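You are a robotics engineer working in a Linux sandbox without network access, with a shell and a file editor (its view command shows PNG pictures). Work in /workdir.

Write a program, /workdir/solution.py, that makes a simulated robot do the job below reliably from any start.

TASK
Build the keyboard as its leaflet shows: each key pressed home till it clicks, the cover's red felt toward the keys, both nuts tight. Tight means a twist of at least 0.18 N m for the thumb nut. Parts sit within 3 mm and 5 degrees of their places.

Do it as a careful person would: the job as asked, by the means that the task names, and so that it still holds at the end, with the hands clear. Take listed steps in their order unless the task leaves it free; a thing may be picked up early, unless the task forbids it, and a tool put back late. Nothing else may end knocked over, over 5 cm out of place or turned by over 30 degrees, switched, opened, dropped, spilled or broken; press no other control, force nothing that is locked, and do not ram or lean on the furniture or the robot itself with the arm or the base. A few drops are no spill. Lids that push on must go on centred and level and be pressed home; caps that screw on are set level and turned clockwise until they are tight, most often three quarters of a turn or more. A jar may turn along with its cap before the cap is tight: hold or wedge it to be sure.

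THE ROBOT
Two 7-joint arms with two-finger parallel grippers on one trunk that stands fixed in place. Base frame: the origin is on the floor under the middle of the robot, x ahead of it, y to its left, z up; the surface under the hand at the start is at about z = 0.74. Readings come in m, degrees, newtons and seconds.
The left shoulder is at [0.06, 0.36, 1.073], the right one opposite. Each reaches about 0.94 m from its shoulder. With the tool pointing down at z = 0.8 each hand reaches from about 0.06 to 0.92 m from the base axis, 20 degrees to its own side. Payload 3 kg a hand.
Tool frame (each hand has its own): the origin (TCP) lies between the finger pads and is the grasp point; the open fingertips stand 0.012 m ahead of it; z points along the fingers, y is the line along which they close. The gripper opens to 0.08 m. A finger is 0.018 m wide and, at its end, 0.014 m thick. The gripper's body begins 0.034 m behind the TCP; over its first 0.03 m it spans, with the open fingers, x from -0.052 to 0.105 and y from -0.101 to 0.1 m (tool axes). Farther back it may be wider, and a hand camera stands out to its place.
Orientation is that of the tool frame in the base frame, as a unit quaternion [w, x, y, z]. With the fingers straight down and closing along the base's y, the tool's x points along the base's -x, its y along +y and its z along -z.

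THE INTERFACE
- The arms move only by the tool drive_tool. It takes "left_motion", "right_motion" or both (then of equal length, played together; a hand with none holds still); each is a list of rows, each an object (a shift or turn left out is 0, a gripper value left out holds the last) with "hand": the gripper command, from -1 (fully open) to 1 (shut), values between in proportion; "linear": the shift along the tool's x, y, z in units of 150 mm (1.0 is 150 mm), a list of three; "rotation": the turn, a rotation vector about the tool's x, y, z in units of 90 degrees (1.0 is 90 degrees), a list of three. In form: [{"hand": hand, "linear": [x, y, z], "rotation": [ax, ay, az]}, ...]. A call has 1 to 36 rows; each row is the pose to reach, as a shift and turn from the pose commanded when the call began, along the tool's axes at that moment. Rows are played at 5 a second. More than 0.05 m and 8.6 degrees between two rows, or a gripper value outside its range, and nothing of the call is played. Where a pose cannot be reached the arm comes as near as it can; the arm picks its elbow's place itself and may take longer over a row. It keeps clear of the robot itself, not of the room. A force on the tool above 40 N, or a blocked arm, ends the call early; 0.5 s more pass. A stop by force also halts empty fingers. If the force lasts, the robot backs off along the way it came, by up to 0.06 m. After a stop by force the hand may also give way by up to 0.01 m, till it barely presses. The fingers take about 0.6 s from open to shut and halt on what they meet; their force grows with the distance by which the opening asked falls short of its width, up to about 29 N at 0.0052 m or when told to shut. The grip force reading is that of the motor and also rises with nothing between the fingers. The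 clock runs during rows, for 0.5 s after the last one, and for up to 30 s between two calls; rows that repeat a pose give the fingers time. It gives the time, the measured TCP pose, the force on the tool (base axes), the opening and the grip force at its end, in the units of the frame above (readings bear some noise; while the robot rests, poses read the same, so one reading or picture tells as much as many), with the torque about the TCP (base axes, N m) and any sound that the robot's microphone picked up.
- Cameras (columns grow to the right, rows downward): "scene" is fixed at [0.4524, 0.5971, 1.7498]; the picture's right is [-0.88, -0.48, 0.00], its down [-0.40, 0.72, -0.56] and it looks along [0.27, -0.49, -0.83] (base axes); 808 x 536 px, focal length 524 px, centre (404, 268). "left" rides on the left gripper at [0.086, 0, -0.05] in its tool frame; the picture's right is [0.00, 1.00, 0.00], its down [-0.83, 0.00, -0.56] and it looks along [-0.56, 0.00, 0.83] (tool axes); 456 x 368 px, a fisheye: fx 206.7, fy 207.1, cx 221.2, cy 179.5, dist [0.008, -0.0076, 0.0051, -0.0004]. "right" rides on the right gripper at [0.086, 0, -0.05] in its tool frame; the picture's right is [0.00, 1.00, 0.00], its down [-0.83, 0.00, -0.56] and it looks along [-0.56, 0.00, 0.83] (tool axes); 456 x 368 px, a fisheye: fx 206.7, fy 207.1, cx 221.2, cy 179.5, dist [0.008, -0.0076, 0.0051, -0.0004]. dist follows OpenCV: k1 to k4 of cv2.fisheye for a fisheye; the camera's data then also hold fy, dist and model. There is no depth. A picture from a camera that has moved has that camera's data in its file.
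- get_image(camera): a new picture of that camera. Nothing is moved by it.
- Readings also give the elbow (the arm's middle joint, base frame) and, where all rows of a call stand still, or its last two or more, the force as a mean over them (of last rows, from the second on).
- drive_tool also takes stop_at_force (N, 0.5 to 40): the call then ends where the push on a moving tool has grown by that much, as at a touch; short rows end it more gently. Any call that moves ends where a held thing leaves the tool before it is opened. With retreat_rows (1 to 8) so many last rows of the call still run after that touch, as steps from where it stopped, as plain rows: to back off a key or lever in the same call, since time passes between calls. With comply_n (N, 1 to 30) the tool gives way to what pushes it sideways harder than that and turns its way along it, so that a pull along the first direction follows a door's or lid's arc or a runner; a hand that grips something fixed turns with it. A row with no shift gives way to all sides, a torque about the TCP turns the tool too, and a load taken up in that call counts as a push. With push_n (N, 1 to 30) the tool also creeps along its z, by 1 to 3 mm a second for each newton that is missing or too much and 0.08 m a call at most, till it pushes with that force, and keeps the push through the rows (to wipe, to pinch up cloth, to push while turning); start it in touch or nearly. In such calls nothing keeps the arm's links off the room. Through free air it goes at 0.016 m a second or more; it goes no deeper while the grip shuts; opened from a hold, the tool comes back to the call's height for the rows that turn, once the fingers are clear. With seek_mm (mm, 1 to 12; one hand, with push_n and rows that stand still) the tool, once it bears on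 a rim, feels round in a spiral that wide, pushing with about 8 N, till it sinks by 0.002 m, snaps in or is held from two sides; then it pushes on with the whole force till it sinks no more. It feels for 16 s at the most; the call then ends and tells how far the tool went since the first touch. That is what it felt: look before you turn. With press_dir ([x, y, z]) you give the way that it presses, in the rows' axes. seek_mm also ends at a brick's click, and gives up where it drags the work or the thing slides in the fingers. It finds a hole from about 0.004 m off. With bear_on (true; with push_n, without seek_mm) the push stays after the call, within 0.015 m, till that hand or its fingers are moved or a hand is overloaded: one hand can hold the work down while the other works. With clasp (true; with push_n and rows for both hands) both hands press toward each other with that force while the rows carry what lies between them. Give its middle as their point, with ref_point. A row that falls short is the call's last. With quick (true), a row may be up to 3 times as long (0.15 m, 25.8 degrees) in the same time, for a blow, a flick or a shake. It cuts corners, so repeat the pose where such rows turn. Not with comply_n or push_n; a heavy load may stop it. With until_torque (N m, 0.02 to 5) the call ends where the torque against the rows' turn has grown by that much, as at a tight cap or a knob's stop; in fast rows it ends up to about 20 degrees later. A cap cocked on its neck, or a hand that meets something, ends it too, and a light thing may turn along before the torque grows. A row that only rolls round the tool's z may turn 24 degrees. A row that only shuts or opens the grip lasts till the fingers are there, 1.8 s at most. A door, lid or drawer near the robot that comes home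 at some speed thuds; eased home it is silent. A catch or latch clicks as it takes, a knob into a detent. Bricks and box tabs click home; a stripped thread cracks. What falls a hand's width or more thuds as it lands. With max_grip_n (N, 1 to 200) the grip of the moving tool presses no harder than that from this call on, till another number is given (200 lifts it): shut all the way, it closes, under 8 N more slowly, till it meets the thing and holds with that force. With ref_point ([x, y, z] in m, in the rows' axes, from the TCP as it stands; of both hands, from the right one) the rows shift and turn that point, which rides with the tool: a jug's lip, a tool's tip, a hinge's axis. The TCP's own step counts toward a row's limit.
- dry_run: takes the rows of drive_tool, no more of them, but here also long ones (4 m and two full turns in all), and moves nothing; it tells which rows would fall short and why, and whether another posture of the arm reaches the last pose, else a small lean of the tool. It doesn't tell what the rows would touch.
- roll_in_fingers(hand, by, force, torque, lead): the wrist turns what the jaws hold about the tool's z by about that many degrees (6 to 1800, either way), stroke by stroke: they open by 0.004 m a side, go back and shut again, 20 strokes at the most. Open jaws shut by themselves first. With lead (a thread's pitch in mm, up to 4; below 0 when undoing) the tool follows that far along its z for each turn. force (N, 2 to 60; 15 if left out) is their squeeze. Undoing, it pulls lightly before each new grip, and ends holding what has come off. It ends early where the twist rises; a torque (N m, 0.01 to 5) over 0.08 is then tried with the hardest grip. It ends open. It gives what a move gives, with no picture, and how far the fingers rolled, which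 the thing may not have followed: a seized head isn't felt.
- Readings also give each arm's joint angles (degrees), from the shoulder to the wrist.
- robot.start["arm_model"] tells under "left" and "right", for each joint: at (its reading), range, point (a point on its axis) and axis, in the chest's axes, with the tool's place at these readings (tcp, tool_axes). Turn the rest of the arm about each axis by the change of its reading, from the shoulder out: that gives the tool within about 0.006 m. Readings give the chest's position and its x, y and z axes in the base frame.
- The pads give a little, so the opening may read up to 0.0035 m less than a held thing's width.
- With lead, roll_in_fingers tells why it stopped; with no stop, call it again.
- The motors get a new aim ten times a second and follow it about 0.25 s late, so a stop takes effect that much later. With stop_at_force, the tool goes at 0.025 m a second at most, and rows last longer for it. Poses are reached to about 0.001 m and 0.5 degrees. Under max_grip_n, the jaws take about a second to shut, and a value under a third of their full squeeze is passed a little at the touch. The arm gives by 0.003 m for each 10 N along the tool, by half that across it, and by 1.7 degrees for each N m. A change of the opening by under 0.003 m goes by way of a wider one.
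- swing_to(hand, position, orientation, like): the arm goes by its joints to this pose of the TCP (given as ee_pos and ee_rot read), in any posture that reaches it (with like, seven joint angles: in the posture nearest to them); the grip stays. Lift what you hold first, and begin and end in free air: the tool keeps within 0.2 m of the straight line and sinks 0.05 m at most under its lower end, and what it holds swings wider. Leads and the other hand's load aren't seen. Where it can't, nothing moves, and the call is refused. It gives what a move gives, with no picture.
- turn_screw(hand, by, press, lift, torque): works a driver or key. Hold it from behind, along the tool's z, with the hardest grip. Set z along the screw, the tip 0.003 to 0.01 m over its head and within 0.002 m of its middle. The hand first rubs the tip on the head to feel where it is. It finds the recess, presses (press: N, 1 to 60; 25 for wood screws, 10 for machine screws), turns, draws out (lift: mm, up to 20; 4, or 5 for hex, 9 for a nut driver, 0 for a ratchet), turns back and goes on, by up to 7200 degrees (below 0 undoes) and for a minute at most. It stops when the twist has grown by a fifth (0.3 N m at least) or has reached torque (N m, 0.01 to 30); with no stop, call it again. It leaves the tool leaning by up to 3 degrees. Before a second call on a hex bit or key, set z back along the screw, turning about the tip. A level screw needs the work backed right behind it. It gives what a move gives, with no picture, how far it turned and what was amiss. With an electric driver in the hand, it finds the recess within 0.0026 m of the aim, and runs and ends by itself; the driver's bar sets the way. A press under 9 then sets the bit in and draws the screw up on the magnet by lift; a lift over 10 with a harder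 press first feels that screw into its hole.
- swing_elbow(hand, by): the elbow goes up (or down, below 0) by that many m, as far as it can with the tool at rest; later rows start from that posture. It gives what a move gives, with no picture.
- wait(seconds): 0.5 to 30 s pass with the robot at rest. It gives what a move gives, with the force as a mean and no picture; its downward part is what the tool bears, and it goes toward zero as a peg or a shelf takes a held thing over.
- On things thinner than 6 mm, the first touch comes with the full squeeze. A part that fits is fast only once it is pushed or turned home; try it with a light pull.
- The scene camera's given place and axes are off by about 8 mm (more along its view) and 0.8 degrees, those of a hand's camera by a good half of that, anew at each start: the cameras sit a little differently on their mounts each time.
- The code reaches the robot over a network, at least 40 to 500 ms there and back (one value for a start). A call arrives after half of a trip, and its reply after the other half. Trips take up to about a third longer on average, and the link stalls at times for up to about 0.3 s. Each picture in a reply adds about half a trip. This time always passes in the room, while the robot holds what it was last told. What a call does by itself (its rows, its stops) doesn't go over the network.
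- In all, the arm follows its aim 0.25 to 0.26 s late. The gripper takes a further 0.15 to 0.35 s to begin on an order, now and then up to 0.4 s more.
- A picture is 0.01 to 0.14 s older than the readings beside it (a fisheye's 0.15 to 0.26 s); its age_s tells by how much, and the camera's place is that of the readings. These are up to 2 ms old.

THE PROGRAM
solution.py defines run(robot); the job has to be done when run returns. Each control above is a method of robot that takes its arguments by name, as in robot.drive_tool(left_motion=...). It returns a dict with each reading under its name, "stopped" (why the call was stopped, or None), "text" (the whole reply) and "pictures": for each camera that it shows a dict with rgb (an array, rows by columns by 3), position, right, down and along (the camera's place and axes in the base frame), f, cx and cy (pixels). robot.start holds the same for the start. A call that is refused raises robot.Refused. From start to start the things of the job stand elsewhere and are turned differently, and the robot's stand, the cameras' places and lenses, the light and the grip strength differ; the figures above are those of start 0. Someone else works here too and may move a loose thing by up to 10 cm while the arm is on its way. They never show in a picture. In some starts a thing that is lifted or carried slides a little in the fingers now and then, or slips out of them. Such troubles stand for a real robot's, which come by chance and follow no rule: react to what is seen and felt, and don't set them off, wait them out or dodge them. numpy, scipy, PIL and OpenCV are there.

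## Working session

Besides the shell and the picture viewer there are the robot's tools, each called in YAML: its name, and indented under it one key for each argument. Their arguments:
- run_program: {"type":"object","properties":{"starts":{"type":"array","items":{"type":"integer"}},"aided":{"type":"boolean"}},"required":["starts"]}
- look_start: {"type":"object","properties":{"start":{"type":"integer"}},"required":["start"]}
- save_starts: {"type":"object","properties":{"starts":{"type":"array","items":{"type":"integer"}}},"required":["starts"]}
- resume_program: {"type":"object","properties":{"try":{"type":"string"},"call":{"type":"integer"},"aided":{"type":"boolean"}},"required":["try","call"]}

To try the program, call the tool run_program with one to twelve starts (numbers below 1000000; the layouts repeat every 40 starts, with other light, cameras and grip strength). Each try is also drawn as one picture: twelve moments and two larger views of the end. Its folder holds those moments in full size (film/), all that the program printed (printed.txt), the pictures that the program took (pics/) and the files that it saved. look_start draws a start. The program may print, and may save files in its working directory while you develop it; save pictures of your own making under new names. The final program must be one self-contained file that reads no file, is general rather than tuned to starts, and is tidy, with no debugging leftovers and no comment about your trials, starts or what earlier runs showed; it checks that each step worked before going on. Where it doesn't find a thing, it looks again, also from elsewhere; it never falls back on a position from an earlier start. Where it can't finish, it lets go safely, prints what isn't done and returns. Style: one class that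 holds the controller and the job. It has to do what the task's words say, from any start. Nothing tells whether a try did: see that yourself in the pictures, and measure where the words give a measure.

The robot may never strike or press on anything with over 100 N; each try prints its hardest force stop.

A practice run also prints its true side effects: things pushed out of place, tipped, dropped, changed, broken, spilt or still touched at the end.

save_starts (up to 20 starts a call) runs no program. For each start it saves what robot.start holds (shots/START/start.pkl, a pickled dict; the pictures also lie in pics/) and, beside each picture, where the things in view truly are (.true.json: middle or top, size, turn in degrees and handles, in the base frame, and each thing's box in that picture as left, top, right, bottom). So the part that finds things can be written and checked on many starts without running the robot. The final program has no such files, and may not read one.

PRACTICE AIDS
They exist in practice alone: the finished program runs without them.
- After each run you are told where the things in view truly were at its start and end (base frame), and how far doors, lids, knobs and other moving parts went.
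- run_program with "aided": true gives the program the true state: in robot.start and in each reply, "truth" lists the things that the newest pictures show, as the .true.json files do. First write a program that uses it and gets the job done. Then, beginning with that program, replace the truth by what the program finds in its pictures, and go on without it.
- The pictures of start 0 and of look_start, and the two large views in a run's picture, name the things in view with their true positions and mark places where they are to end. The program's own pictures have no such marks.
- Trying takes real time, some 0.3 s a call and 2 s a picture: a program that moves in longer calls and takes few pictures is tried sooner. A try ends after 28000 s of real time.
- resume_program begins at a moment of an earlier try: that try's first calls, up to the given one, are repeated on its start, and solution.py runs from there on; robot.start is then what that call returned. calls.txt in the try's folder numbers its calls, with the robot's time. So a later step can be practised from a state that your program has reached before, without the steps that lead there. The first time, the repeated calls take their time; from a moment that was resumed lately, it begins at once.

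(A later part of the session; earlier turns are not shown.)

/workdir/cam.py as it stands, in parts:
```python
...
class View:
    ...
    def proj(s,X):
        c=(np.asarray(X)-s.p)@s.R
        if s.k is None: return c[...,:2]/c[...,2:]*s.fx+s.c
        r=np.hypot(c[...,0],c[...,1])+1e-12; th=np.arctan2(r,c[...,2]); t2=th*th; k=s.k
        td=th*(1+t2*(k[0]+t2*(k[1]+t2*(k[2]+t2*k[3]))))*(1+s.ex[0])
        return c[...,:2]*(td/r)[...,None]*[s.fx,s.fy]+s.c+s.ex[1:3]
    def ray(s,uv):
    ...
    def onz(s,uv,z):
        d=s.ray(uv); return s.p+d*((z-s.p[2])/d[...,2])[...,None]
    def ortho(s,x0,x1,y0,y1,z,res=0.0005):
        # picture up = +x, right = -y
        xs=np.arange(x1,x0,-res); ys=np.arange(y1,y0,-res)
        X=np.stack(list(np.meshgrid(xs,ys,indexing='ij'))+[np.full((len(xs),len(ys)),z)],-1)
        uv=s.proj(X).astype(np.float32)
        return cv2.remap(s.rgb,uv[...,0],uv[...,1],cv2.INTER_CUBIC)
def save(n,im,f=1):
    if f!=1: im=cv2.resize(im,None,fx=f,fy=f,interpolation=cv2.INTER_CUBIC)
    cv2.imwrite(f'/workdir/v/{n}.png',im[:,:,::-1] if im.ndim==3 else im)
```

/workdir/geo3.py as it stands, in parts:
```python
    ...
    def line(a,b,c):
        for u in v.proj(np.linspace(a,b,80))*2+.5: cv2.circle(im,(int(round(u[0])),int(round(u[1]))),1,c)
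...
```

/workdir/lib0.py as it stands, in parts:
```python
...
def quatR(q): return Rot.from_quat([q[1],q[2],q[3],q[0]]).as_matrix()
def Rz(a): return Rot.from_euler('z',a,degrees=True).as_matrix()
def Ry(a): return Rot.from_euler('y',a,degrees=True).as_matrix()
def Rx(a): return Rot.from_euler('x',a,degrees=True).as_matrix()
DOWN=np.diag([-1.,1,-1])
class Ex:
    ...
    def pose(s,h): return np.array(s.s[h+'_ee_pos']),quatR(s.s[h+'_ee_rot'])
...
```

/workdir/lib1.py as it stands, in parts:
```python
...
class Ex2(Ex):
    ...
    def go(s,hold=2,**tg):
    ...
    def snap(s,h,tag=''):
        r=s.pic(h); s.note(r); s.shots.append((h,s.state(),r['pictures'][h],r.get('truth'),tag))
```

View /workdir/v/a.png

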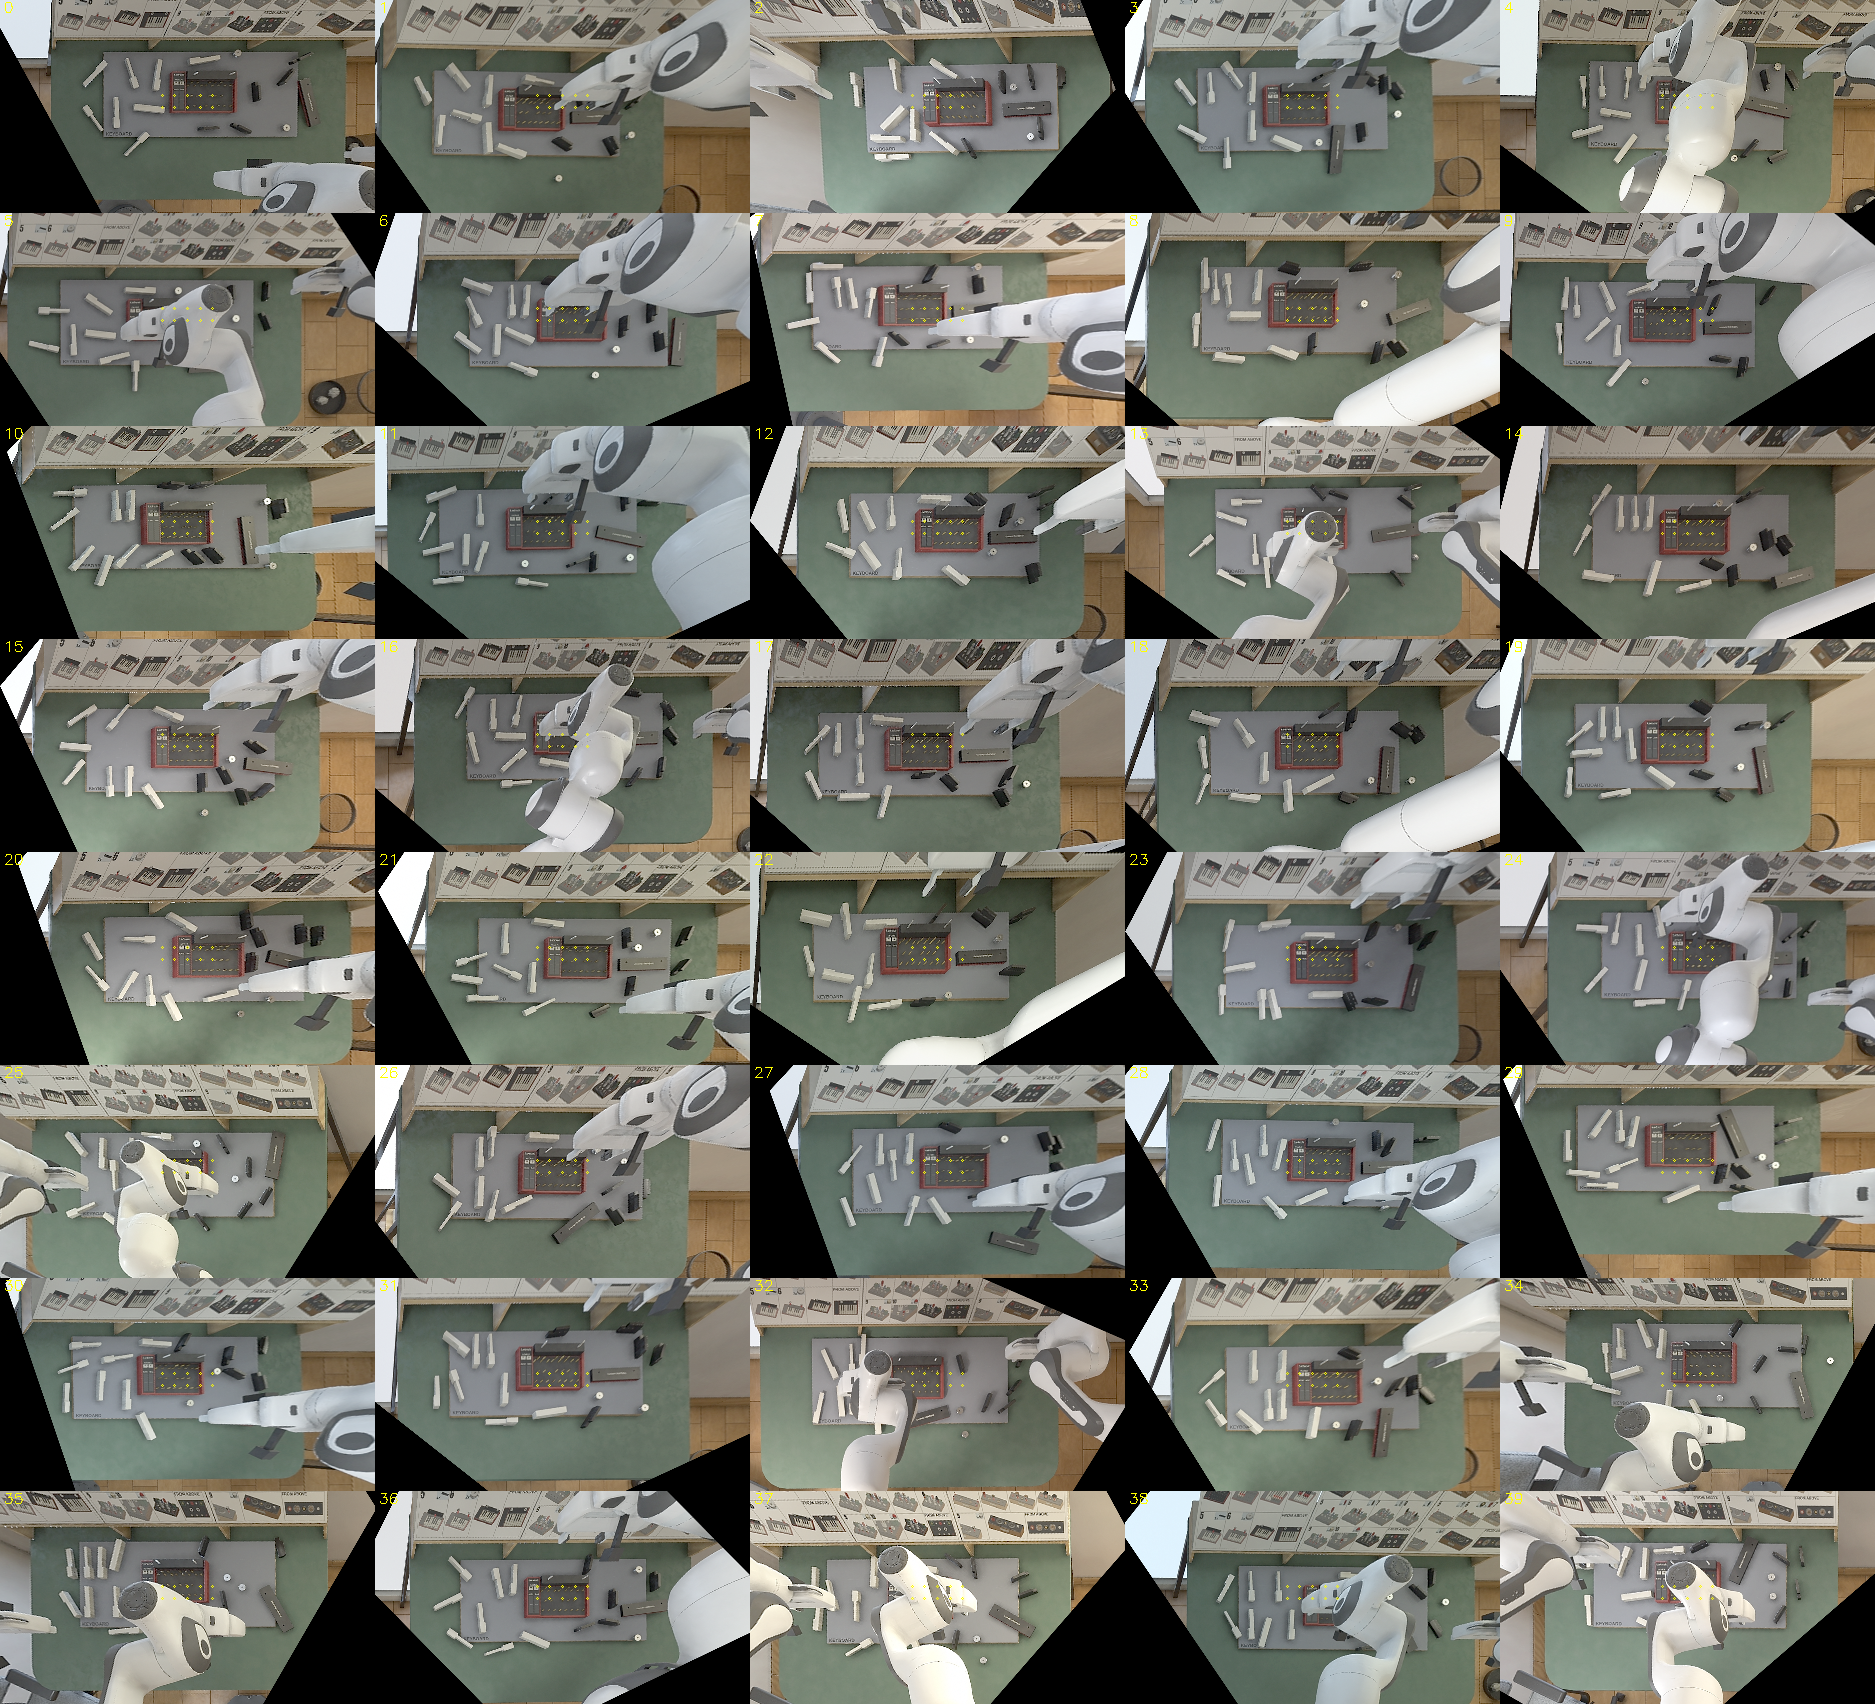

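```bash
cd /workdir && cat > t7.py <<'E'
from cam import *
import json,glob
from scipy.signal import fftconvolve
res=.002; out={}
def px(p): return np.stack([(0.75-p[...,1])/res,(1.1-p[...,0])/res],-1)
for n in range(40):
    st=pickle.load(open(f'shots/{n}/start.pkl','rb'))
    T={}
    for f in glob.glob(f'shots/{n}/pics/*.true.json'):
        for t in json.load(open(f))['things']: T[tuple(t['centre'])]=t
    T=list(T.values()); est=[]
    for c in ('scene','left','right'):
        v=View(st['pictures'][c]); im=v.ortho(0.25,1.1,-0.75,0.75,0.768,res).astype(np.float32)
        red=np.clip((im[...,0]-1.35*np.maximum(im[...,1],im[...,2]))/15,0,1)*(im[...,1]<im[...,2]*1.3)
        K=np.zeros((81,129),np.float32); K[-3:]=1;K[:,-5:]=1;K[:,:2]=1;K[20:,25:27]=1; K[10:70,35:115]=-.1
        sc=fftconvolve(red,K[::-1,::-1],'same'); sc[:130]=0; sc[250:]=0; sc[:,:290]=0; sc[:,460:]=0
        i,j=np.unravel_index(sc.argmax(),sc.shape); p=np.array([1.1-i*res,0.75-j*res])
        W=np.zeros(red.shape,np.float32)
        for t in T:
            if 'white' in t['name']:
                a=np.radians(t['yaw']); R=np.array([[np.cos(a),-np.sin(a)],[np.sin(a),np.cos(a)]])
                cv2.fillConvexPoly(W,np.round(px(np.array([[-.008,-.06],[.008,-.06],[.008,.06],[-.008,.06]])@R.T+t['centre'][:2])).astype(int),1)
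        g=im.mean(2); g=np.clip(g-cv2.medianBlur(g.astype(np.uint8),41),0,40); cc=fftconvolve(g,W[::-1,::-1],'same'); h,w=np.array(cc.shape)//2
        cc=cc[h-15:h+16,w-15:w+16]; a,b=np.unravel_index(cc.argmax(),cc.shape)
        if c=='scene': p=p+np.array([a-15,b-15])*res
        est.append((sc.max()*(1 if c=='scene' else 1.3),c[0],p))
    s,c,p=max(est,key=lambda e:e[0]); print(n,c,int(s),np.round(p,3),len(T),end=' | ')
    out[n]=(np.array([round((p[0]-.724)/.05)*.05+.724,round(p[1]/.05)*.05]),T)
pickle.dump(out,open('layouts.pkl','wb'))
E
python3 t7.py
cat > t8.py <<'E'
from cam import *
S=pickle.load(open('runs/004_start0/shots.pkl','rb')); d,_=pickle.load(open('cal0.pkl','rb'))
ims=[(255*(S[i][2]['rgb']/255.)**.7).astype(np.uint8) for i in (10,11,12,20)]
for i in (10,11,12,20): v=View(S[i][2],d['left'][:6]); print(i,v.p,v.R[:,2])
save('a',np.vstack([np.hstack(ims[i:i+2]) for i in (0,2)]),2)
E
python3 t8.py
```

```text
0 r 1163 [ 0.726 -0.05 ] 16 | 1 l 1203 [0.67  0.096] 16 | 2 r 1156 [ 0.674 -0.104] 16 | 3 l 1129 [0.678 0.044] 16 | 4 r 1075 [ 0.674 -0.002] 16 | 5 l 1156 [0.67  0.094] 16 | 6 r 1160 [0.67  0.004] 16 | 7 r 1128 [0.724 0.086] 16 | 8 l 1148 [0.724 0.042] 16 | 9 l 1210 [0.67 0.1 ] 16 | 10 r 1107 [0.726 0.056] 16 | 11 r 1126 [0.666 0.118] 16 | 12 r 1158 [ 0.68  -0.038] 16 | 13 r 1125 [ 0.672 -0.002] 16 | 14 r 1136 [ 0.668 -0.006] 16 | 15 l 1161 [ 0.678 -0.002] 16 | 16 r 1125 [0.726 0.01 ] 16 | 17 r 1135 [0.672 0.104] 16 | 18 r 1120 [ 0.668 -0.004] 16 | 19 r 1142 [0.67  0.048] 16 | 20 l 1181 [ 0.672 -0.052] 16 | 21 l 933 [ 0.67  -0.054] 16 | 22 l 1248 [0.668 0.098] 16 | 23 l 1207 [ 0.674 -0.054] 16 | 24 r 1126 [ 0.664 -0.054] 16 | 25 r 1159 [0.678 0.042] 16 | 26 l 1052 [0.666 0.042] 16 | 27 r 1156 [ 0.676 -0.042] 16 | 28 r 1163 [ 0.726 -0.046] 16 | 29 r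 1147 [0.766 0.052] 16 | 30 r 1114 [0.72  0.044] 16 | 31 r 1158 [0.724 0.058] 16 | 32 l 1277 [0.672 0.102] 16 | 33 l 1212 [ 0.672 -0.052] 16 | 34 r 1032 [ 0.764 -0.046] 16 | 35 r 1114 [0.712 0.036] 16 | 36 l 1202 [ 0.668 -0.004] 16 | 37 l 1190 [0.666 0.096] 16 | 38 r 1082 [ 0.672 -0.098] 16 | 39 r 1159 [0.73 0.01] 16 | 10 [0.66159059 0.30346439 0.97943725] [ 0.75466495  0.00589752 -0.65608386]
11 [0.67888549 0.45056965 0.97791668] [ 0.75693607  0.00247083 -0.65348426]
12 [0.67762919 0.45267145 1.10957847] [ 0.85949885  0.00200284 -0.51113375]
20 [0.45885277 0.21336749 0.87940137] [ 0.56235373  0.00283541 -0.82689191]
```

View /workdir/v/a.png

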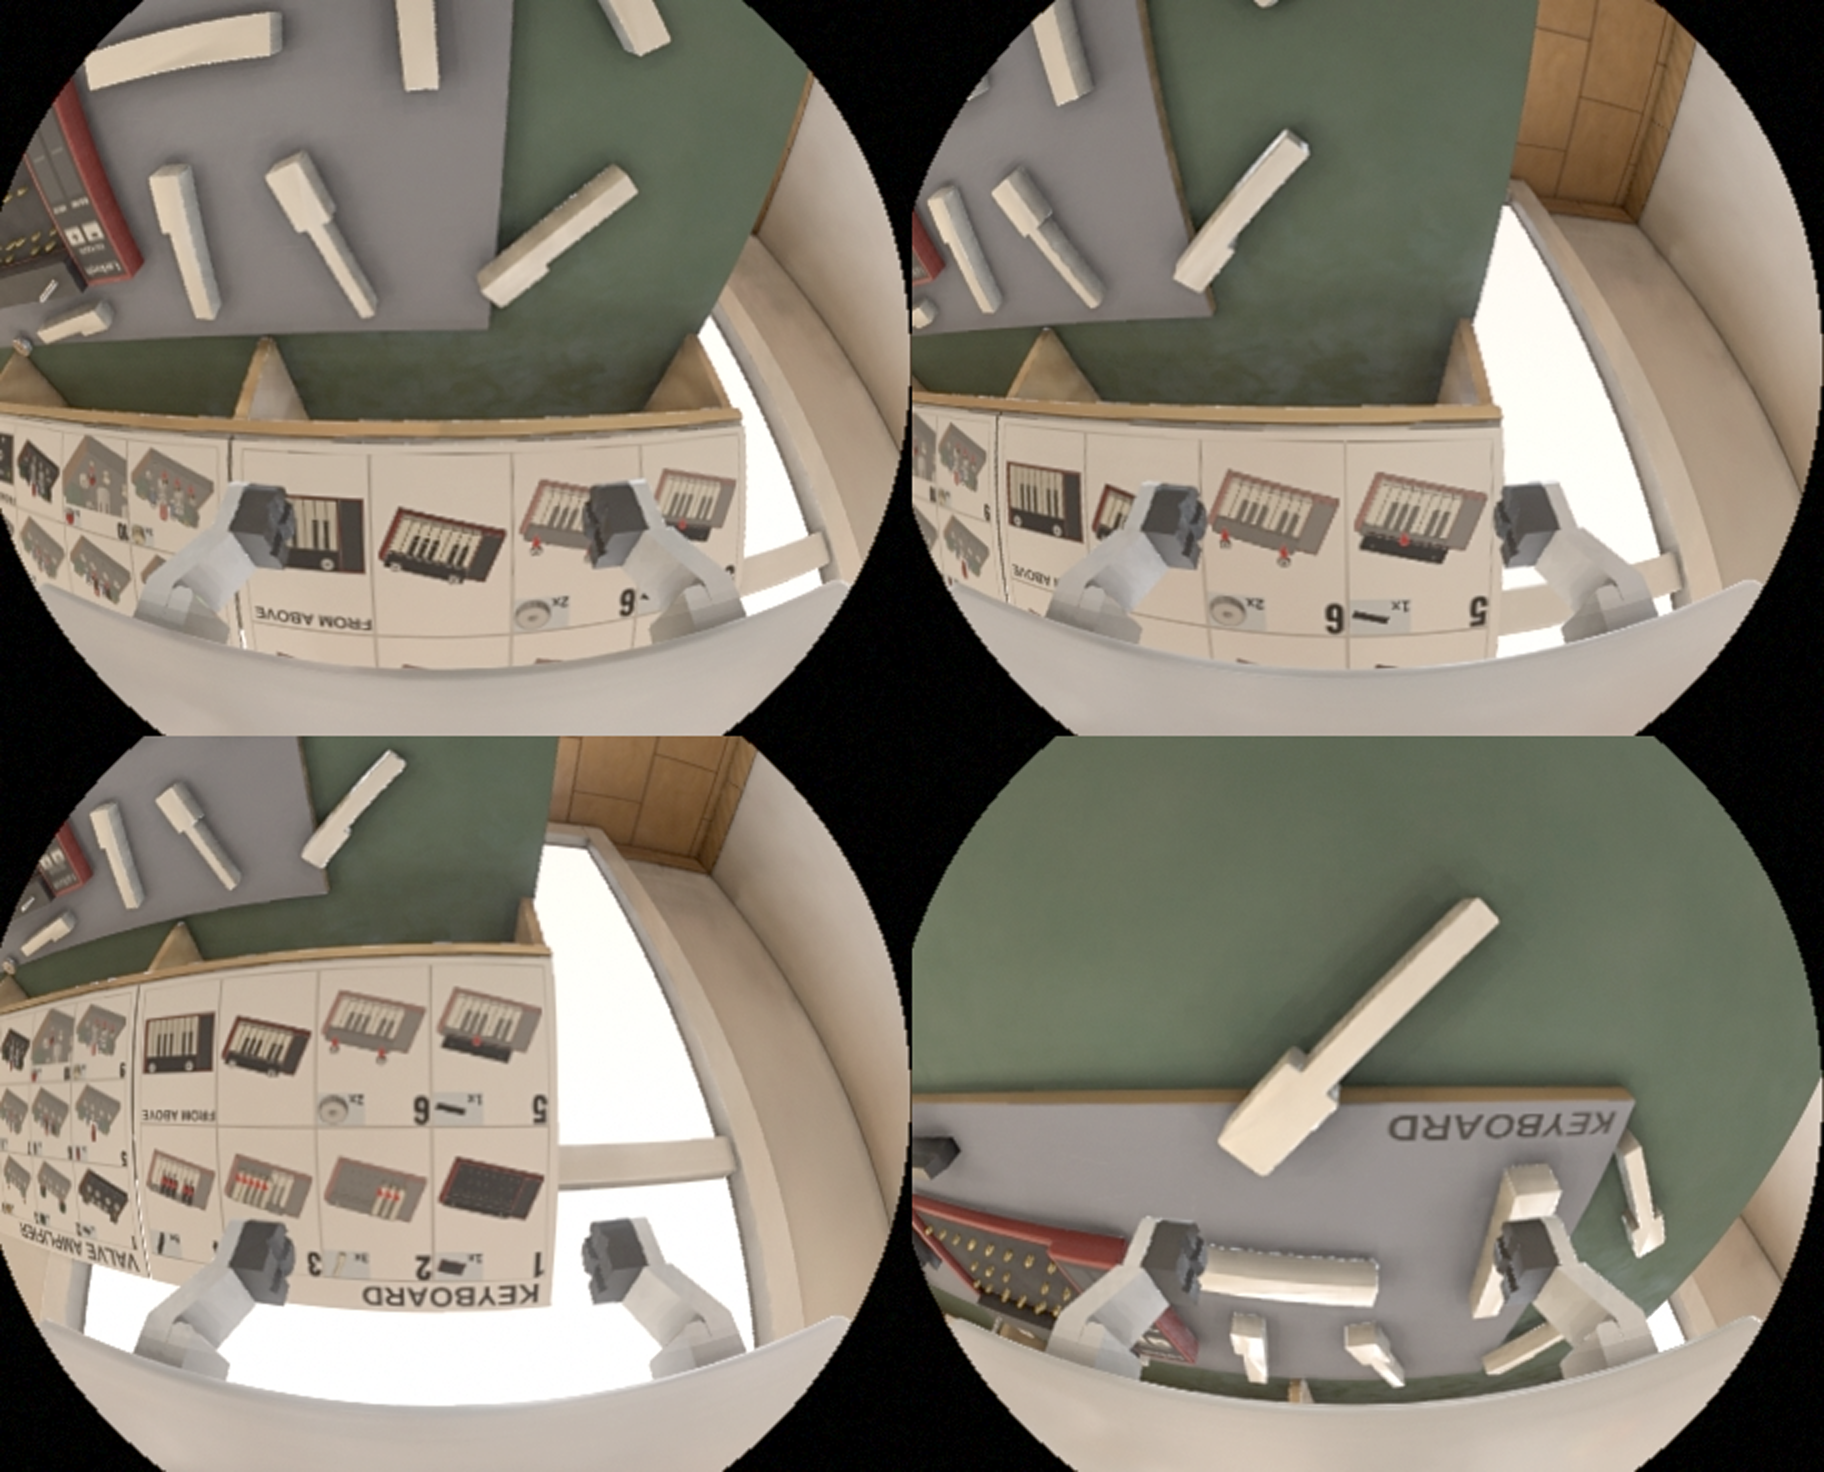

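```bash
cd /workdir && cat > t8.py <<'E'
from cam import *
S=pickle.load(open('runs/004_start0/shots.pkl','rb')); d,_=pickle.load(open('cal0.pkl','rb'))
V=[View(S[i][2],d['left'][:6]) for i in (10,11,12,20)]
off=[(0,0),(912,0),(0,736),(912,736)]
def tri(n,*uv):
    A=np.zeros((3,3));b=np.zeros(3);L=[]
    for v,o,u in zip(V,off,uv):
        if u is None: continue
        r=v.ray((np.array(u)-o-.5)/2); P=np.eye(3)-np.outer(r,r); A+=P;b+=P@v.p;L.append((P,v.p))
    x=np.linalg.solve(A,b); print(n,np.round((x-[.724,-.05,.74])*1000,1),[round(np.linalg.norm(P@(x-p))*1000,1) for P,p in L])
tri('ledge',(740,410),(1500,405),(549,945))
tri('sheet',(745,424),(1504,418),(552,955))
tri('foot',(265,338),(1045,328),(180,923))
tri('foot2',(697,335),(1466,319),(526,898))
tri('grid',(510,632),(1210,627),(316,1126))
tri('grid low',(513,454),(1199,440),(317,976))
tri('board',(488,328),(1213,316),(328,892))
print((V[3].onz((np.array([1636,1099])-off[3]-.5)/2,.752)-[.724,-.05,.74])*1000)
r=V[2].ray((np.array([550,1305])-off[2]-.5)/2); print((V[2].p+r*(0.55-V[2].p[1])/r[1]-[.724,-.05,.74])*1000)
L=pickle.load(open('layouts.pkl','rb'))
rows=[]
for n,(c,T) in L.items():
    for t in T:
        if t['centre'][0]-c[0]>0.125: rows.append((round(t['centre'][0]-c[0],3),n,t['name'][:5],round(t['centre'][1]-c[1],2),int((t['yaw']+90)%180),t['tilt']))
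print(len(rows),sorted(rows)[::-1][:70])
E
python3 t8.py
```

```text
ledge [170.6 594.9  92.5] [np.float64(0.9), np.float64(1.3), np.float64(0.8)]
sheet [172.1 595.8 103.6] [np.float64(2.2), np.float64(2.6), np.float64(0.9)]
foot [180.9 200.2   1.1] [np.float64(0.1), np.float64(0.6), np.float64(0.7)]
foot2 [174.5 588.6   7.7] [np.float64(1.4), np.float64(0.9), np.float64(2.3)]
grid [247.2 400.5 223.9] [np.float64(0.8), np.float64(1.6), np.float64(1.0)]
grid low [182.7 399.3 112.2] [np.float64(2.5), np.float64(1.6), np.float64(3.4)]
board [164.9 391.   10.3] [np.float64(0.5), np.float64(0.9), np.float64(0.4)]
[-176.25682231  389.25789106   12.        ]
[339.92410654 600.         362.07282133]
67 [(np.float64(0.162), 13, 'black', np.float64(-0.4), 107, 17), (np.float64(0.162), 7, 'white', np.float64(0.34), 90, 0), (np.float64(0.159), 27, 'black', np.float64(0.02), 67, 0), (np.float64(0.159), 16, 'black', np.float64(-0.26), 81, 0), (np.float64(0.158), 23, 'white', np.float64(0.2), 97, 0), (np.float64(0.158), 12, 'black', np.float64(-0.38), 105, 0), (np.float64(0.157), 31, 'black', np.float64(-0.32), 87, 0), (np.float64(0.157), 9, 'black', np.float64(-0.2), 105, 0), (np.float64(0.157), 7, 'thumb', np.float64(-0.27), 141, 0), (np.float64(0.156), 28, 'thumb', np.float64(-0.06), 103, 0), (np.float64(0.156), 10, 'black', np.float64(-0.11), 94, 0), (np.float64(0.156), 0, 'thumb', np.float64(-0.14), 35, 0), (np.float64(0.155), 18, 'black', np.float64(-0.09), 120, 0), (np.float64(0.155), 10, 'black', np.float64(0.02), 83, 0), (np.float64(0.154), 8, 'black', np.float64(-0.24), 96, 0), (np.float64(0.153), 6, 'black', np.float64(0.07), 83, 0), (np.float64(0.152), 37, 'black', np.float64(-0.13), 54, 0), (np.float64(0.149), 23, 'thumb', np.float64(-0.31), 151, 0), (np.float64(0.148), 4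, 'thumb', np.float64(-0.35), 1, 0), (np.float64(0.147), 25, 'white', np.float64(0.07), 83, 0), (np.float64(0.147), 14, 'black', np.float64(-0.22), 111, 0), (np.float64(0.145), 35, 'black', np.float64(-0.41), 13, 90), (np.float64(0.145), 22, 'black', np.float64(-0.43), 109, 0), (np.float64(0.145), 11, 'white', np.float64(0.38), 110, 0), (np.float64(0.145), 8, 'black', np.float64(0.05), 75, 0), (np.float64(0.144), 39, 'black', np.float64(-0.04), 116, 0), (np.float64(0.144), 31, 'black', np.float64(-0.03), 97, 0), (np.float64(0.144), 26, 'white', np.float64(0.04), 88, 0), (np.float64(0.144), 20, 'black', np.float64(-0.15), 6, 0), (np.float64(0.144), 13, 'black', np.float64(-0.02), 43, 0), (np.float64(0.143), 34, 'black', np.float64(-0.12), 146, 0), (np.float64(0.141), 19, 'black', np.float64(-0.1), 59, 0), (np.float64(0.14), 35, 'black', np.float64(-0.11), 162, 0), (np.float64(0.14), 6, 'white', np.float64(0.37), 69, 0), (np.float64(0.139), 21, 'white', np.float64(0.12), 83, 0), (np.float64(0.139), 16, 'thumb', np.float64(-0.19), 49, 0), (np.float64(0.138), 36, 'black', np.float64(-0.13), 168, 0), (np.float64(0.138), 15, 'white', np.float64(0.06), 67, 0), (np.float64(0.136), 22, 'white', np.float64(0.38), 77, 0), (np.float64(0.135), 30, 'black', np.float64(-0.06), 150, 0), (np.float64(0.135), 20, 'white', np.float64(0.1), 59, 0), (np.float64(0.135), 2, 'white', np.float64(0.05), 58, 0), (np.float64(0.134), 13, 'black', np.float64(-0.1), 70, 0), (np.float64(0.134), 0, 'black', np.float64(-0.39), 117, 0), (np.float64(0.133), 30, 'white', np.float64(0.06), 86, 0), (np.float64(0.132), 23, 'black', np.float64(-0.2), 159, 0), (np.float64(0.132), 22, 'black', np.float64(-0.08), 143, 0), (np.float64(0.131), 9, 'white', np.float64(0.08), 109, 0), (np.float64(0.131), 9, 'thumb', np.float64(-0.13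), 13, 0), (np.float64(0.131), 0, 'white', np.float64(-0.0), 100, 0), (np.float64(0.13), 18, 'white', np.float64(0.42), 67, 8), (np.float64(0.13), 14, 'white', np.float64(0.37), 145, 0), (np.float64(0.13), 10, 'white', np.float64(0.42), 87, 8), (np.float64(0.13), 7, 'black', np.float64(-0.08), 150, 0), (np.float64(0.129), 22, 'black', np.float64(-0.27), 51, 0), (np.float64(0.129), 15, 'white', np.float64(0.41), 122, 9), (np.float64(0.129), 1, 'white', np.float64(0.3), 39, 0), (np.float64(0.128), 39, 'white', np.float64(0.08), 94, 0), (np.float64(0.128), 30, 'black', np.float64(-0.42), 179, 104), (np.float64(0.128), 26, 'black', np.float64(-0.25), 153, 0), (np.float64(0.128), 12, 'white', np.float64(0.06), 88, 0), (np.float64(0.127), 38, 'black', np.float64(-0.4), 174, 0), (np.float64(0.127), 16, 'white', np.float64(0.4), 147, 15), (np.float64(0.127), 11, 'black', np.float64(-0.06), 128, 0), (np.float64(0.127), 3, 'white', np.float64(0.25), 34, 0), (np.float64(0.125), 38, 'white', np.float64(-0.08), 89, 0), (np.float64(0.125), 24, 'white', np.float64(0.17), 14, 0)]
```

```bash
cd /workdir && cat > ex4.py <<'E'
def run(robot):
    e=Ex2(robot); log=open('log.txt','w')
    def call(tag,**kw):
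        e.s=robot.drive_tool(**kw); log.write(tag+'\n'+e.s['text']+'\n\n'); log.flush()
    def touch(h,d,dist,f=3):
        p,R=e.pose(h); n=int(dist/0.003); v=R.T@np.array(d)*dist/.15
        call('touch',**{h+'_motion':[{'linear':list(v*(k+1)/n)} for k in range(n)]},stop_at_force=f)
        return e.pose(h)
    e.go(left=((0.4,0.5,1.05),DOWN))
    h='right'; call('shut',right_motion=[{'hand':1}])
    for pitch,roll in [(0,0),(30,0),(45,0),(60,0),(0,0),(-45,0),(-55,0),(-65,0),(-75,0),(0,35),(0,55),(-45,25),(-45,45),(0,-35),(35,-35)]:
        R=Rz(90)@DOWN@Ry(-pitch)@Rx(roll)
        box=np.array([(x,y,z) for x in(-.052,.105) for y in(-.1,.1) for z in(-.034,-.064)]+[(0,0,.012)])
        z=0.74-(box@R.T)[:,2].min()+0.012
        p=np.array([0.43,-0.2,z]); e.go(right=(np.array([0.43,-0.2,0.93]),R)); e.go(right=(p,R))
        q,Q=touch(h,[0,0,-1],0.09)
        print(pitch,roll,'h',round((q[2]-0.74)*1000,1),'box',round((z-.752)*1000,1),'up',np.round(Q[2],3),bool(e.s['stopped']),np.round(e.s['right_joint angles']).astype(int))
        if pitch in(0,-75,60) and roll==0: e.snap('scene')
        e.go(right=(np.array([0.43,-0.2,0.93]),R))
    e.go(right=((0.7,-0.33,0.95),DOWN))
    for z in (0.80,0.82,0.84):
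        e.go(right=((0.81,-0.32,z+0.03),DOWN)); e.go(right=((0.81,-0.32,z),DOWN)); q,Q=touch(h,[1,0,0],0.09,2); print('ledge',np.round((q-[.724,-.05,.74])*1000,1),bool(e.s['stopped']),e.s['right_wrist_force'])
        e.go(right=((0.81,-0.32,z),DOWN))
    e.snap('scene')
    pickle.dump(e.shots,open('shots.pkl','wb'))
E
cat lib0.py lib1.py ex4.py | sed "s/^            print('go'.*/            pass/" > solution.py; python3 - <<'E'
from cam import *
ims=[]
for n in (7,10,21,30,34,0):
    st=pickle.load(open(f'shots/{n}/start.pkl','rb')); v=View(st['pictures']['scene'])
    h=min(('left','right'),key=lambda h:np.linalg.norm(v.proj(np.array(st[h+'_ee_pos']))-v.c))
    p=np.array(st[h+'_ee_pos']);R=quatR(st[h+'_ee_rot']); u=v.proj(p+[0,0,.06]).astype(int)
    im=cv2.resize(v.rgb,None,fx=2,fy=2,interpolation=cv2.INTER_CUBIC)
    B=np.array([(x,y,z) for x in(-.052,.105) for y in(-.1,.1) for z in(-.034,-.064)]); U=(v.proj(B@R.T+p)*2).astype(int)
    for i in range(8):
        for j in (1,2,4): cv2.line(im,tuple(U[i]),tuple(U[i^j]),(255,0,0))
    im=cv2.copyMakeBorder(im,300,300,300,300,0)[u[1]*2:u[1]*2+600,u[0]*2:u[0]*2+600]; ims.append(im)
save('a',np.vstack([np.hstack(ims[:3]),np.hstack(ims[3:])]))
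E
```

```text
(no output)
```

run_program:
  starts: [0]
  aided: true

```text
start 0: the program ran to its end; ended at 147 s after 80 calls; force stops 3, the hardest at 40 N; side effects: none; picture: runs/009_start0/film.png
truly, at the start (base frame, m): hinge cover middle [0.688, -0.485, 0.751], turned -163.0 degrees; white piano key middle [0.801, 0.379, 0.756], turned 44.0 degrees; white piano key middle [0.624, 0.381, 0.749], turned 126.0 degrees; white piano key middle [0.645, 0.295, 0.761], turned -87.0 degrees; white piano key middle [0.793, 0.128, 0.761], turned -99.0 degrees; white piano key middle [0.52, 0.212, 0.756], turned 47.0 degrees; white piano key middle [0.8, 0.234, 0.761], turned -72.0 degrees; white piano key middle [0.855, -0.054, 0.761], turned -170.0 degrees; white piano key middle [0.661, 0.164, 0.761], turned 174.0 degrees; black piano key middle [0.785, -0.382, 0.767], turned -130.0 degrees; black piano key middle [0.583, -0.075, 0.767], turned -176.0 degrees; black piano key middle [0.727, -0.261, 0.767], turned -85.0 degrees; black piano key middle [0.581, -0.202, 0.767], turned -27.0 degrees; black piano key middle [0.858, -0.436, 0.767], turned 27.0 degrees; thumb nut middle [0.88, -0.188, 0.758], turned -55.0 degrees; thumb nut middle [0.584, -0.384, 0.758], turned -10.0 degrees
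truly, at the end (base frame, m): hinge cover middle [0.688, -0.485, 0.751], turned -163.0 degrees; white piano key middle [0.801, 0.379, 0.756], turned 44.0 degrees; white piano key middle [0.624, 0.381, 0.749], turned 126.0 degrees; white piano key middle [0.645, 0.295, 0.761], turned -87.0 degrees; white piano key middle [0.793, 0.128, 0.761], turned -99.0 degrees; white piano key middle [0.52, 0.212, 0.756], turned 47.0 degrees; white piano key middle [0.8, 0.234, 0.761], turned -72.0 degrees; white piano key middle [0.855, -0.054, 0.761], turned -170.0 degrees; white piano key middle [0.661, 0.164, 0.761], turned 174.0 degrees; black piano key middle [0.785, -0.382, 0.767], turned -130.0 degrees; black piano key middle [0.583, -0.075, 0.767], turned -176.0 degrees; black piano key middle [0.727, -0.261, 0.767], turned -85.0 degrees; black piano key middle [0.582, -0.201, 0.767], turned -26.0 degrees; black piano key middle [0.858, -0.436, 0.767], turned 27.0 degrees; thumb nut middle [0.88, -0.188, 0.758], turned -55.0 degrees; thumb nut middle [0.584, -0.384, 0.758], turned -10.0 degrees
0 0 h 12.4 box 12.0 up [-0.001  0.001 -1.   ] True [ 23  22   0 152   0   6 -67]
30 0 h 15.2 box 23.1 up [-0.501  0.002 -0.865] True [  39   24  -18  146   92   35 -156]
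45 0 h 32.7 box 50.2 up [-0.706  0.003 -0.708] True [  39   24  -26  147   94   53 -162]
60 0 h 59.9 box 73.9 up [-0.865  0.001 -0.501] True [  36   25  -31  147   93   72 -166]
0 0 h 12.4 box 12.0 up [ 0.     0.003 -1.   ] True [ 17  22   4 152 -12   6 -58]
-45 0 h 15.0 box 12.7 up [ 0.704  0.001 -0.711] True [ 15  33  20 131 -53  64 -11]
-55 0 h 16.8 box 23.1 up [ 0.818  0.001 -0.575] True [ 18  37  20 126 -54  75  -9]
-65 0 h 28.2 box 32.8 up [ 0.907  0.    -0.422] True [ 22  41  20 121 -53  87  -8]
-75 0 h 38.7 box 41.4 up [ 0.966 -0.001 -0.259] True [ 26  45  18 116 -52  97  -8]
0 35 h 24.5 box 29.5 up [ 0.002 -0.568 -0.823] True [  14   21    9  147 -144   25   73]
0 55 h 57.3 box 62.4 up [ 0.001 -0.816 -0.578] True [  22   15    8  158 -146   49   82]
-45 25 h 18.4 box 44.9 up [ 0.711 -0.299 -0.636] True [ 23  28  15 141 -80  59  10]
-45 45 h 38.6 box 69.8 up [ 0.707 -0.497 -0.502] True [  22   26   19  148 -101   66   25]
0 -35 h 24.8 box 29.5 up [ 0.001  0.568 -0.823] True [ 27  29  -7 130  17  56 -84]
35 -35 h 28.2 box 84.4 up [-0.571  0.471 -0.672] True [  18   31   -8  130   43   64 -126]
ledge [ 125.8 -271.6   56.8] True [-0.3, 0.6, 0.5]
ledge [ 140.2 -269.2   79.9] True [-0.2, -0.5, -0.2]
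ledge [ 142.2 -269.7   98.2] False [-0.1, -0.7, -0.1]
```

View /workdir/v/a.png

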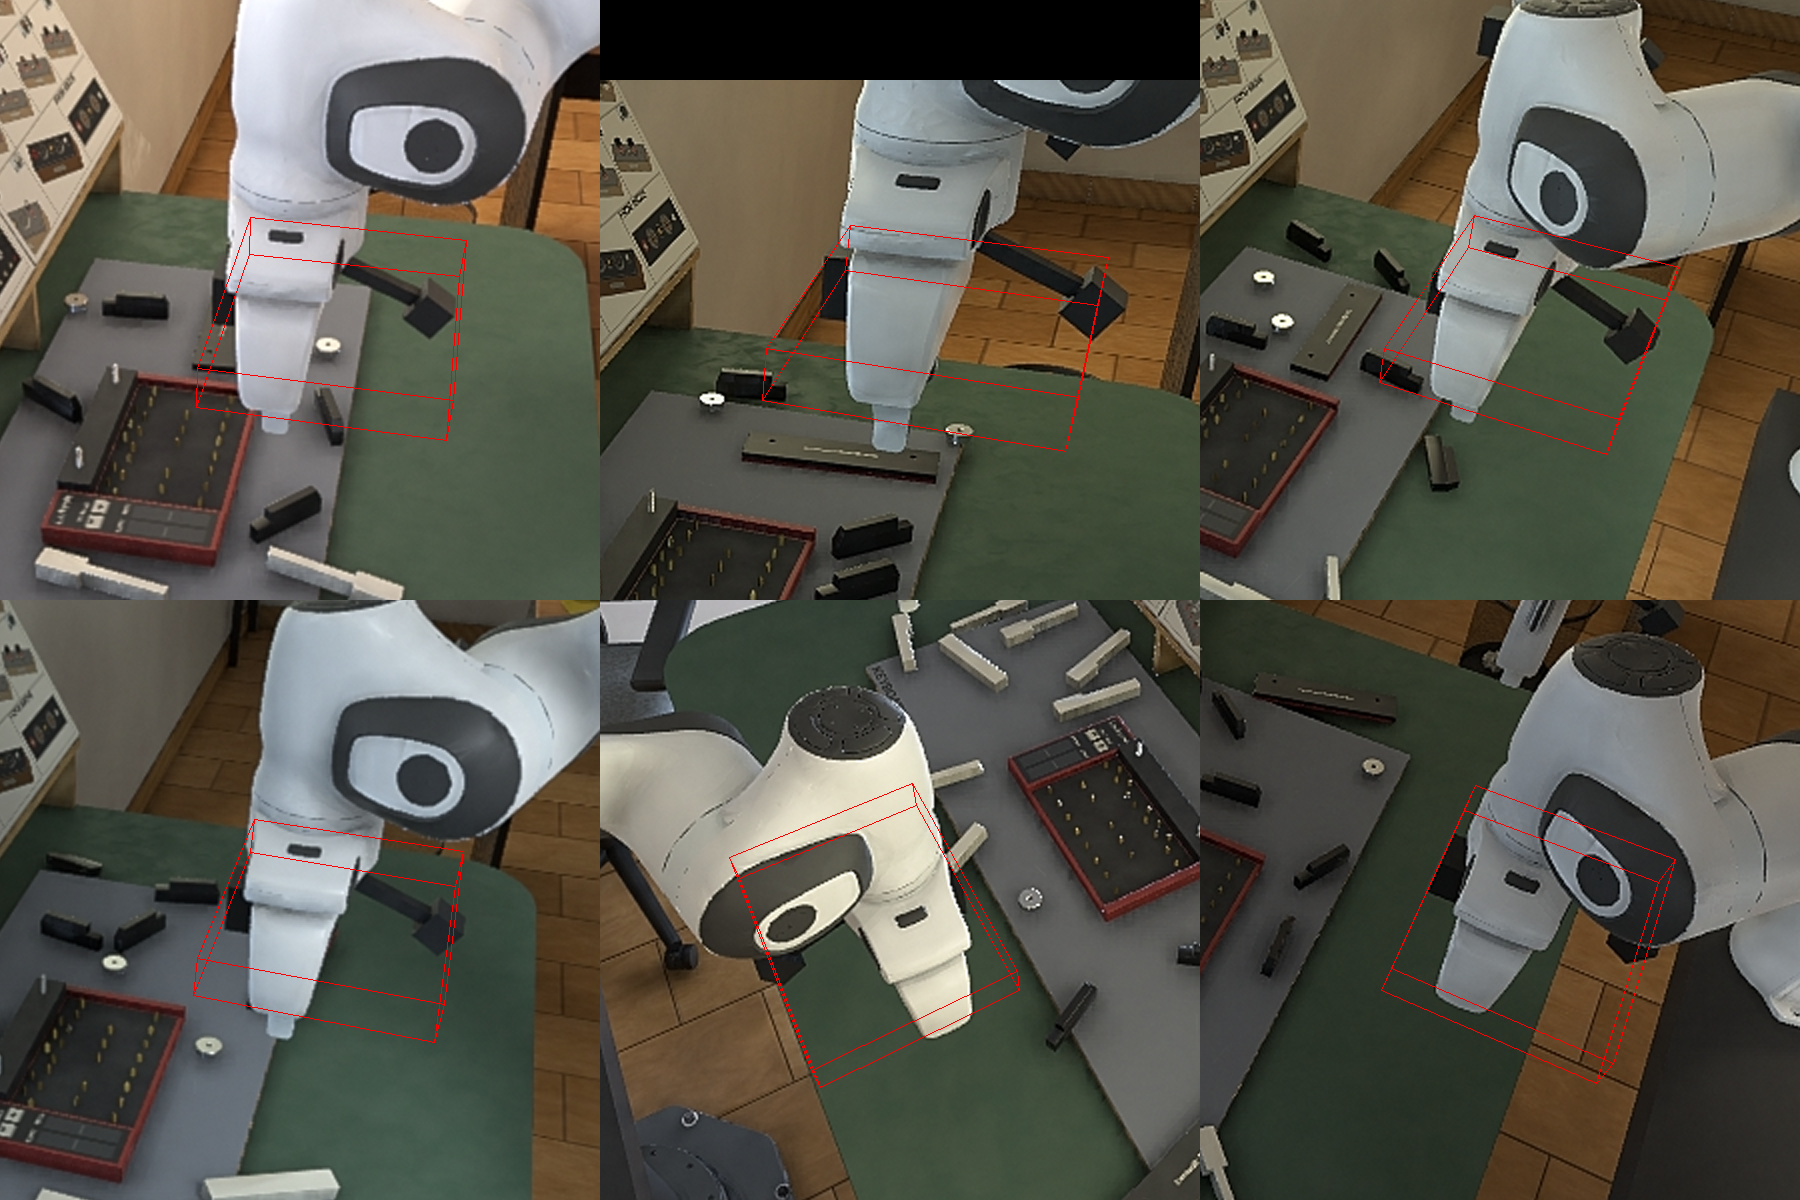

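```bash
cd /workdir && grep -n "stops so far\|^touch\|^stopped\|^time_s" runs/009_start0/log.txt | cut -d: -f2- | cut -c1-70 | paste -sd' ' | sed 's/touch/\n/g' | cut -c1-170; python3 - <<'E'
from cam import *
S=pickle.load(open('runs/009_start0/shots.pkl','rb'))[2:]
ims=[]
for s in S:
    v=View(s[2]); u=v.proj(np.array(s[1]['right_ee_pos'])+[0,0,.05]).astype(int)
    ims.append(cv2.resize(cv2.copyMakeBorder(v.rgb,100,100,100,100,0)[u[1]:u[1]+200,u[0]:u[0]+200],None,fx=2,fy=2,interpolation=cv2.INTER_CUBIC))
save('a',np.hstack(ims))
E
```

```text
time_s: 4.5 
 time_s: 10.2 stopped in row 7 (right hand): the force on the tool changed by as muc 
 time_s: 17.4 stops so far: 1, the hardest at 40 N stopped in row 9 (right hand): the force on the tool passed its limit  
 time_s: 24.9 stops so far: 1, the hardest at 40 N stopped in row 12 (right hand): the force on the tool changed by as mu 
 time_s: 32.1 stops so far: 1, the hardest at 40 N stopped in row 11 (right hand): the force on the tool changed by as mu 
 time_s: 39.1 stops so far: 1, the hardest at 40 N stopped in row 6 (right hand): the force on the tool changed by as muc 
 time_s: 45.8 stops so far: 1, the hardest at 40 N stopped in row 5 (right hand): the force on the tool changed by as muc 
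 time_s: 52.7 stops so far: 1, the hardest at 40 N stopped in row 8 (right hand): the force on the tool changed by as muc 
 time_s: 59.5 stops so far: 1, the hardest at 40 N stopped in row 7 (right hand): the force on the tool changed by as muc 
 time_s: 66.2 stops so far: 1, the hardest at 40 N stopped in row 7 (right hand): the force on the tool changed by as muc 
 time_s: 74.0 stops so far: 2, the hardest at 40 N stopped in row 7 (right hand): the force on the tool passed its limit  
 time_s: 80.8 stops so far: 2, the hardest at 40 N stopped in row 8 (right hand): the force on the tool changed by as muc 
 time_s: 89.2 stops so far: 2, the hardest at 40 N stopped in row 15 (right hand): the force on the tool changed by as mu 
 time_s: 97.6 stops so far: 2, the hardest at 40 N stopped in row 16 (right hand): the force on the tool changed by as mu 
 time_s: 105.3 stops so far: 3, the hardest at 40 N stopped in row 7 (right hand): the force on the tool passed its limit  
 time_s: 115.6 stops so far: 3, the hardest at 40 N stopped in row 25 (right hand): the force on the tool changed by as mu 
 time_s: 126.8 stops so far: 3, the hardest at 40 N stopped in row 15 (right hand): the force on the tool changed by as mu 
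 time_s: 135.8 stops so far: 3, the hardest at 40 N stopped in row 20 (right hand): the force on the tool changed by as mu 
 time_s: 144.9 stops so far: 3, the hardest at 40 N
```

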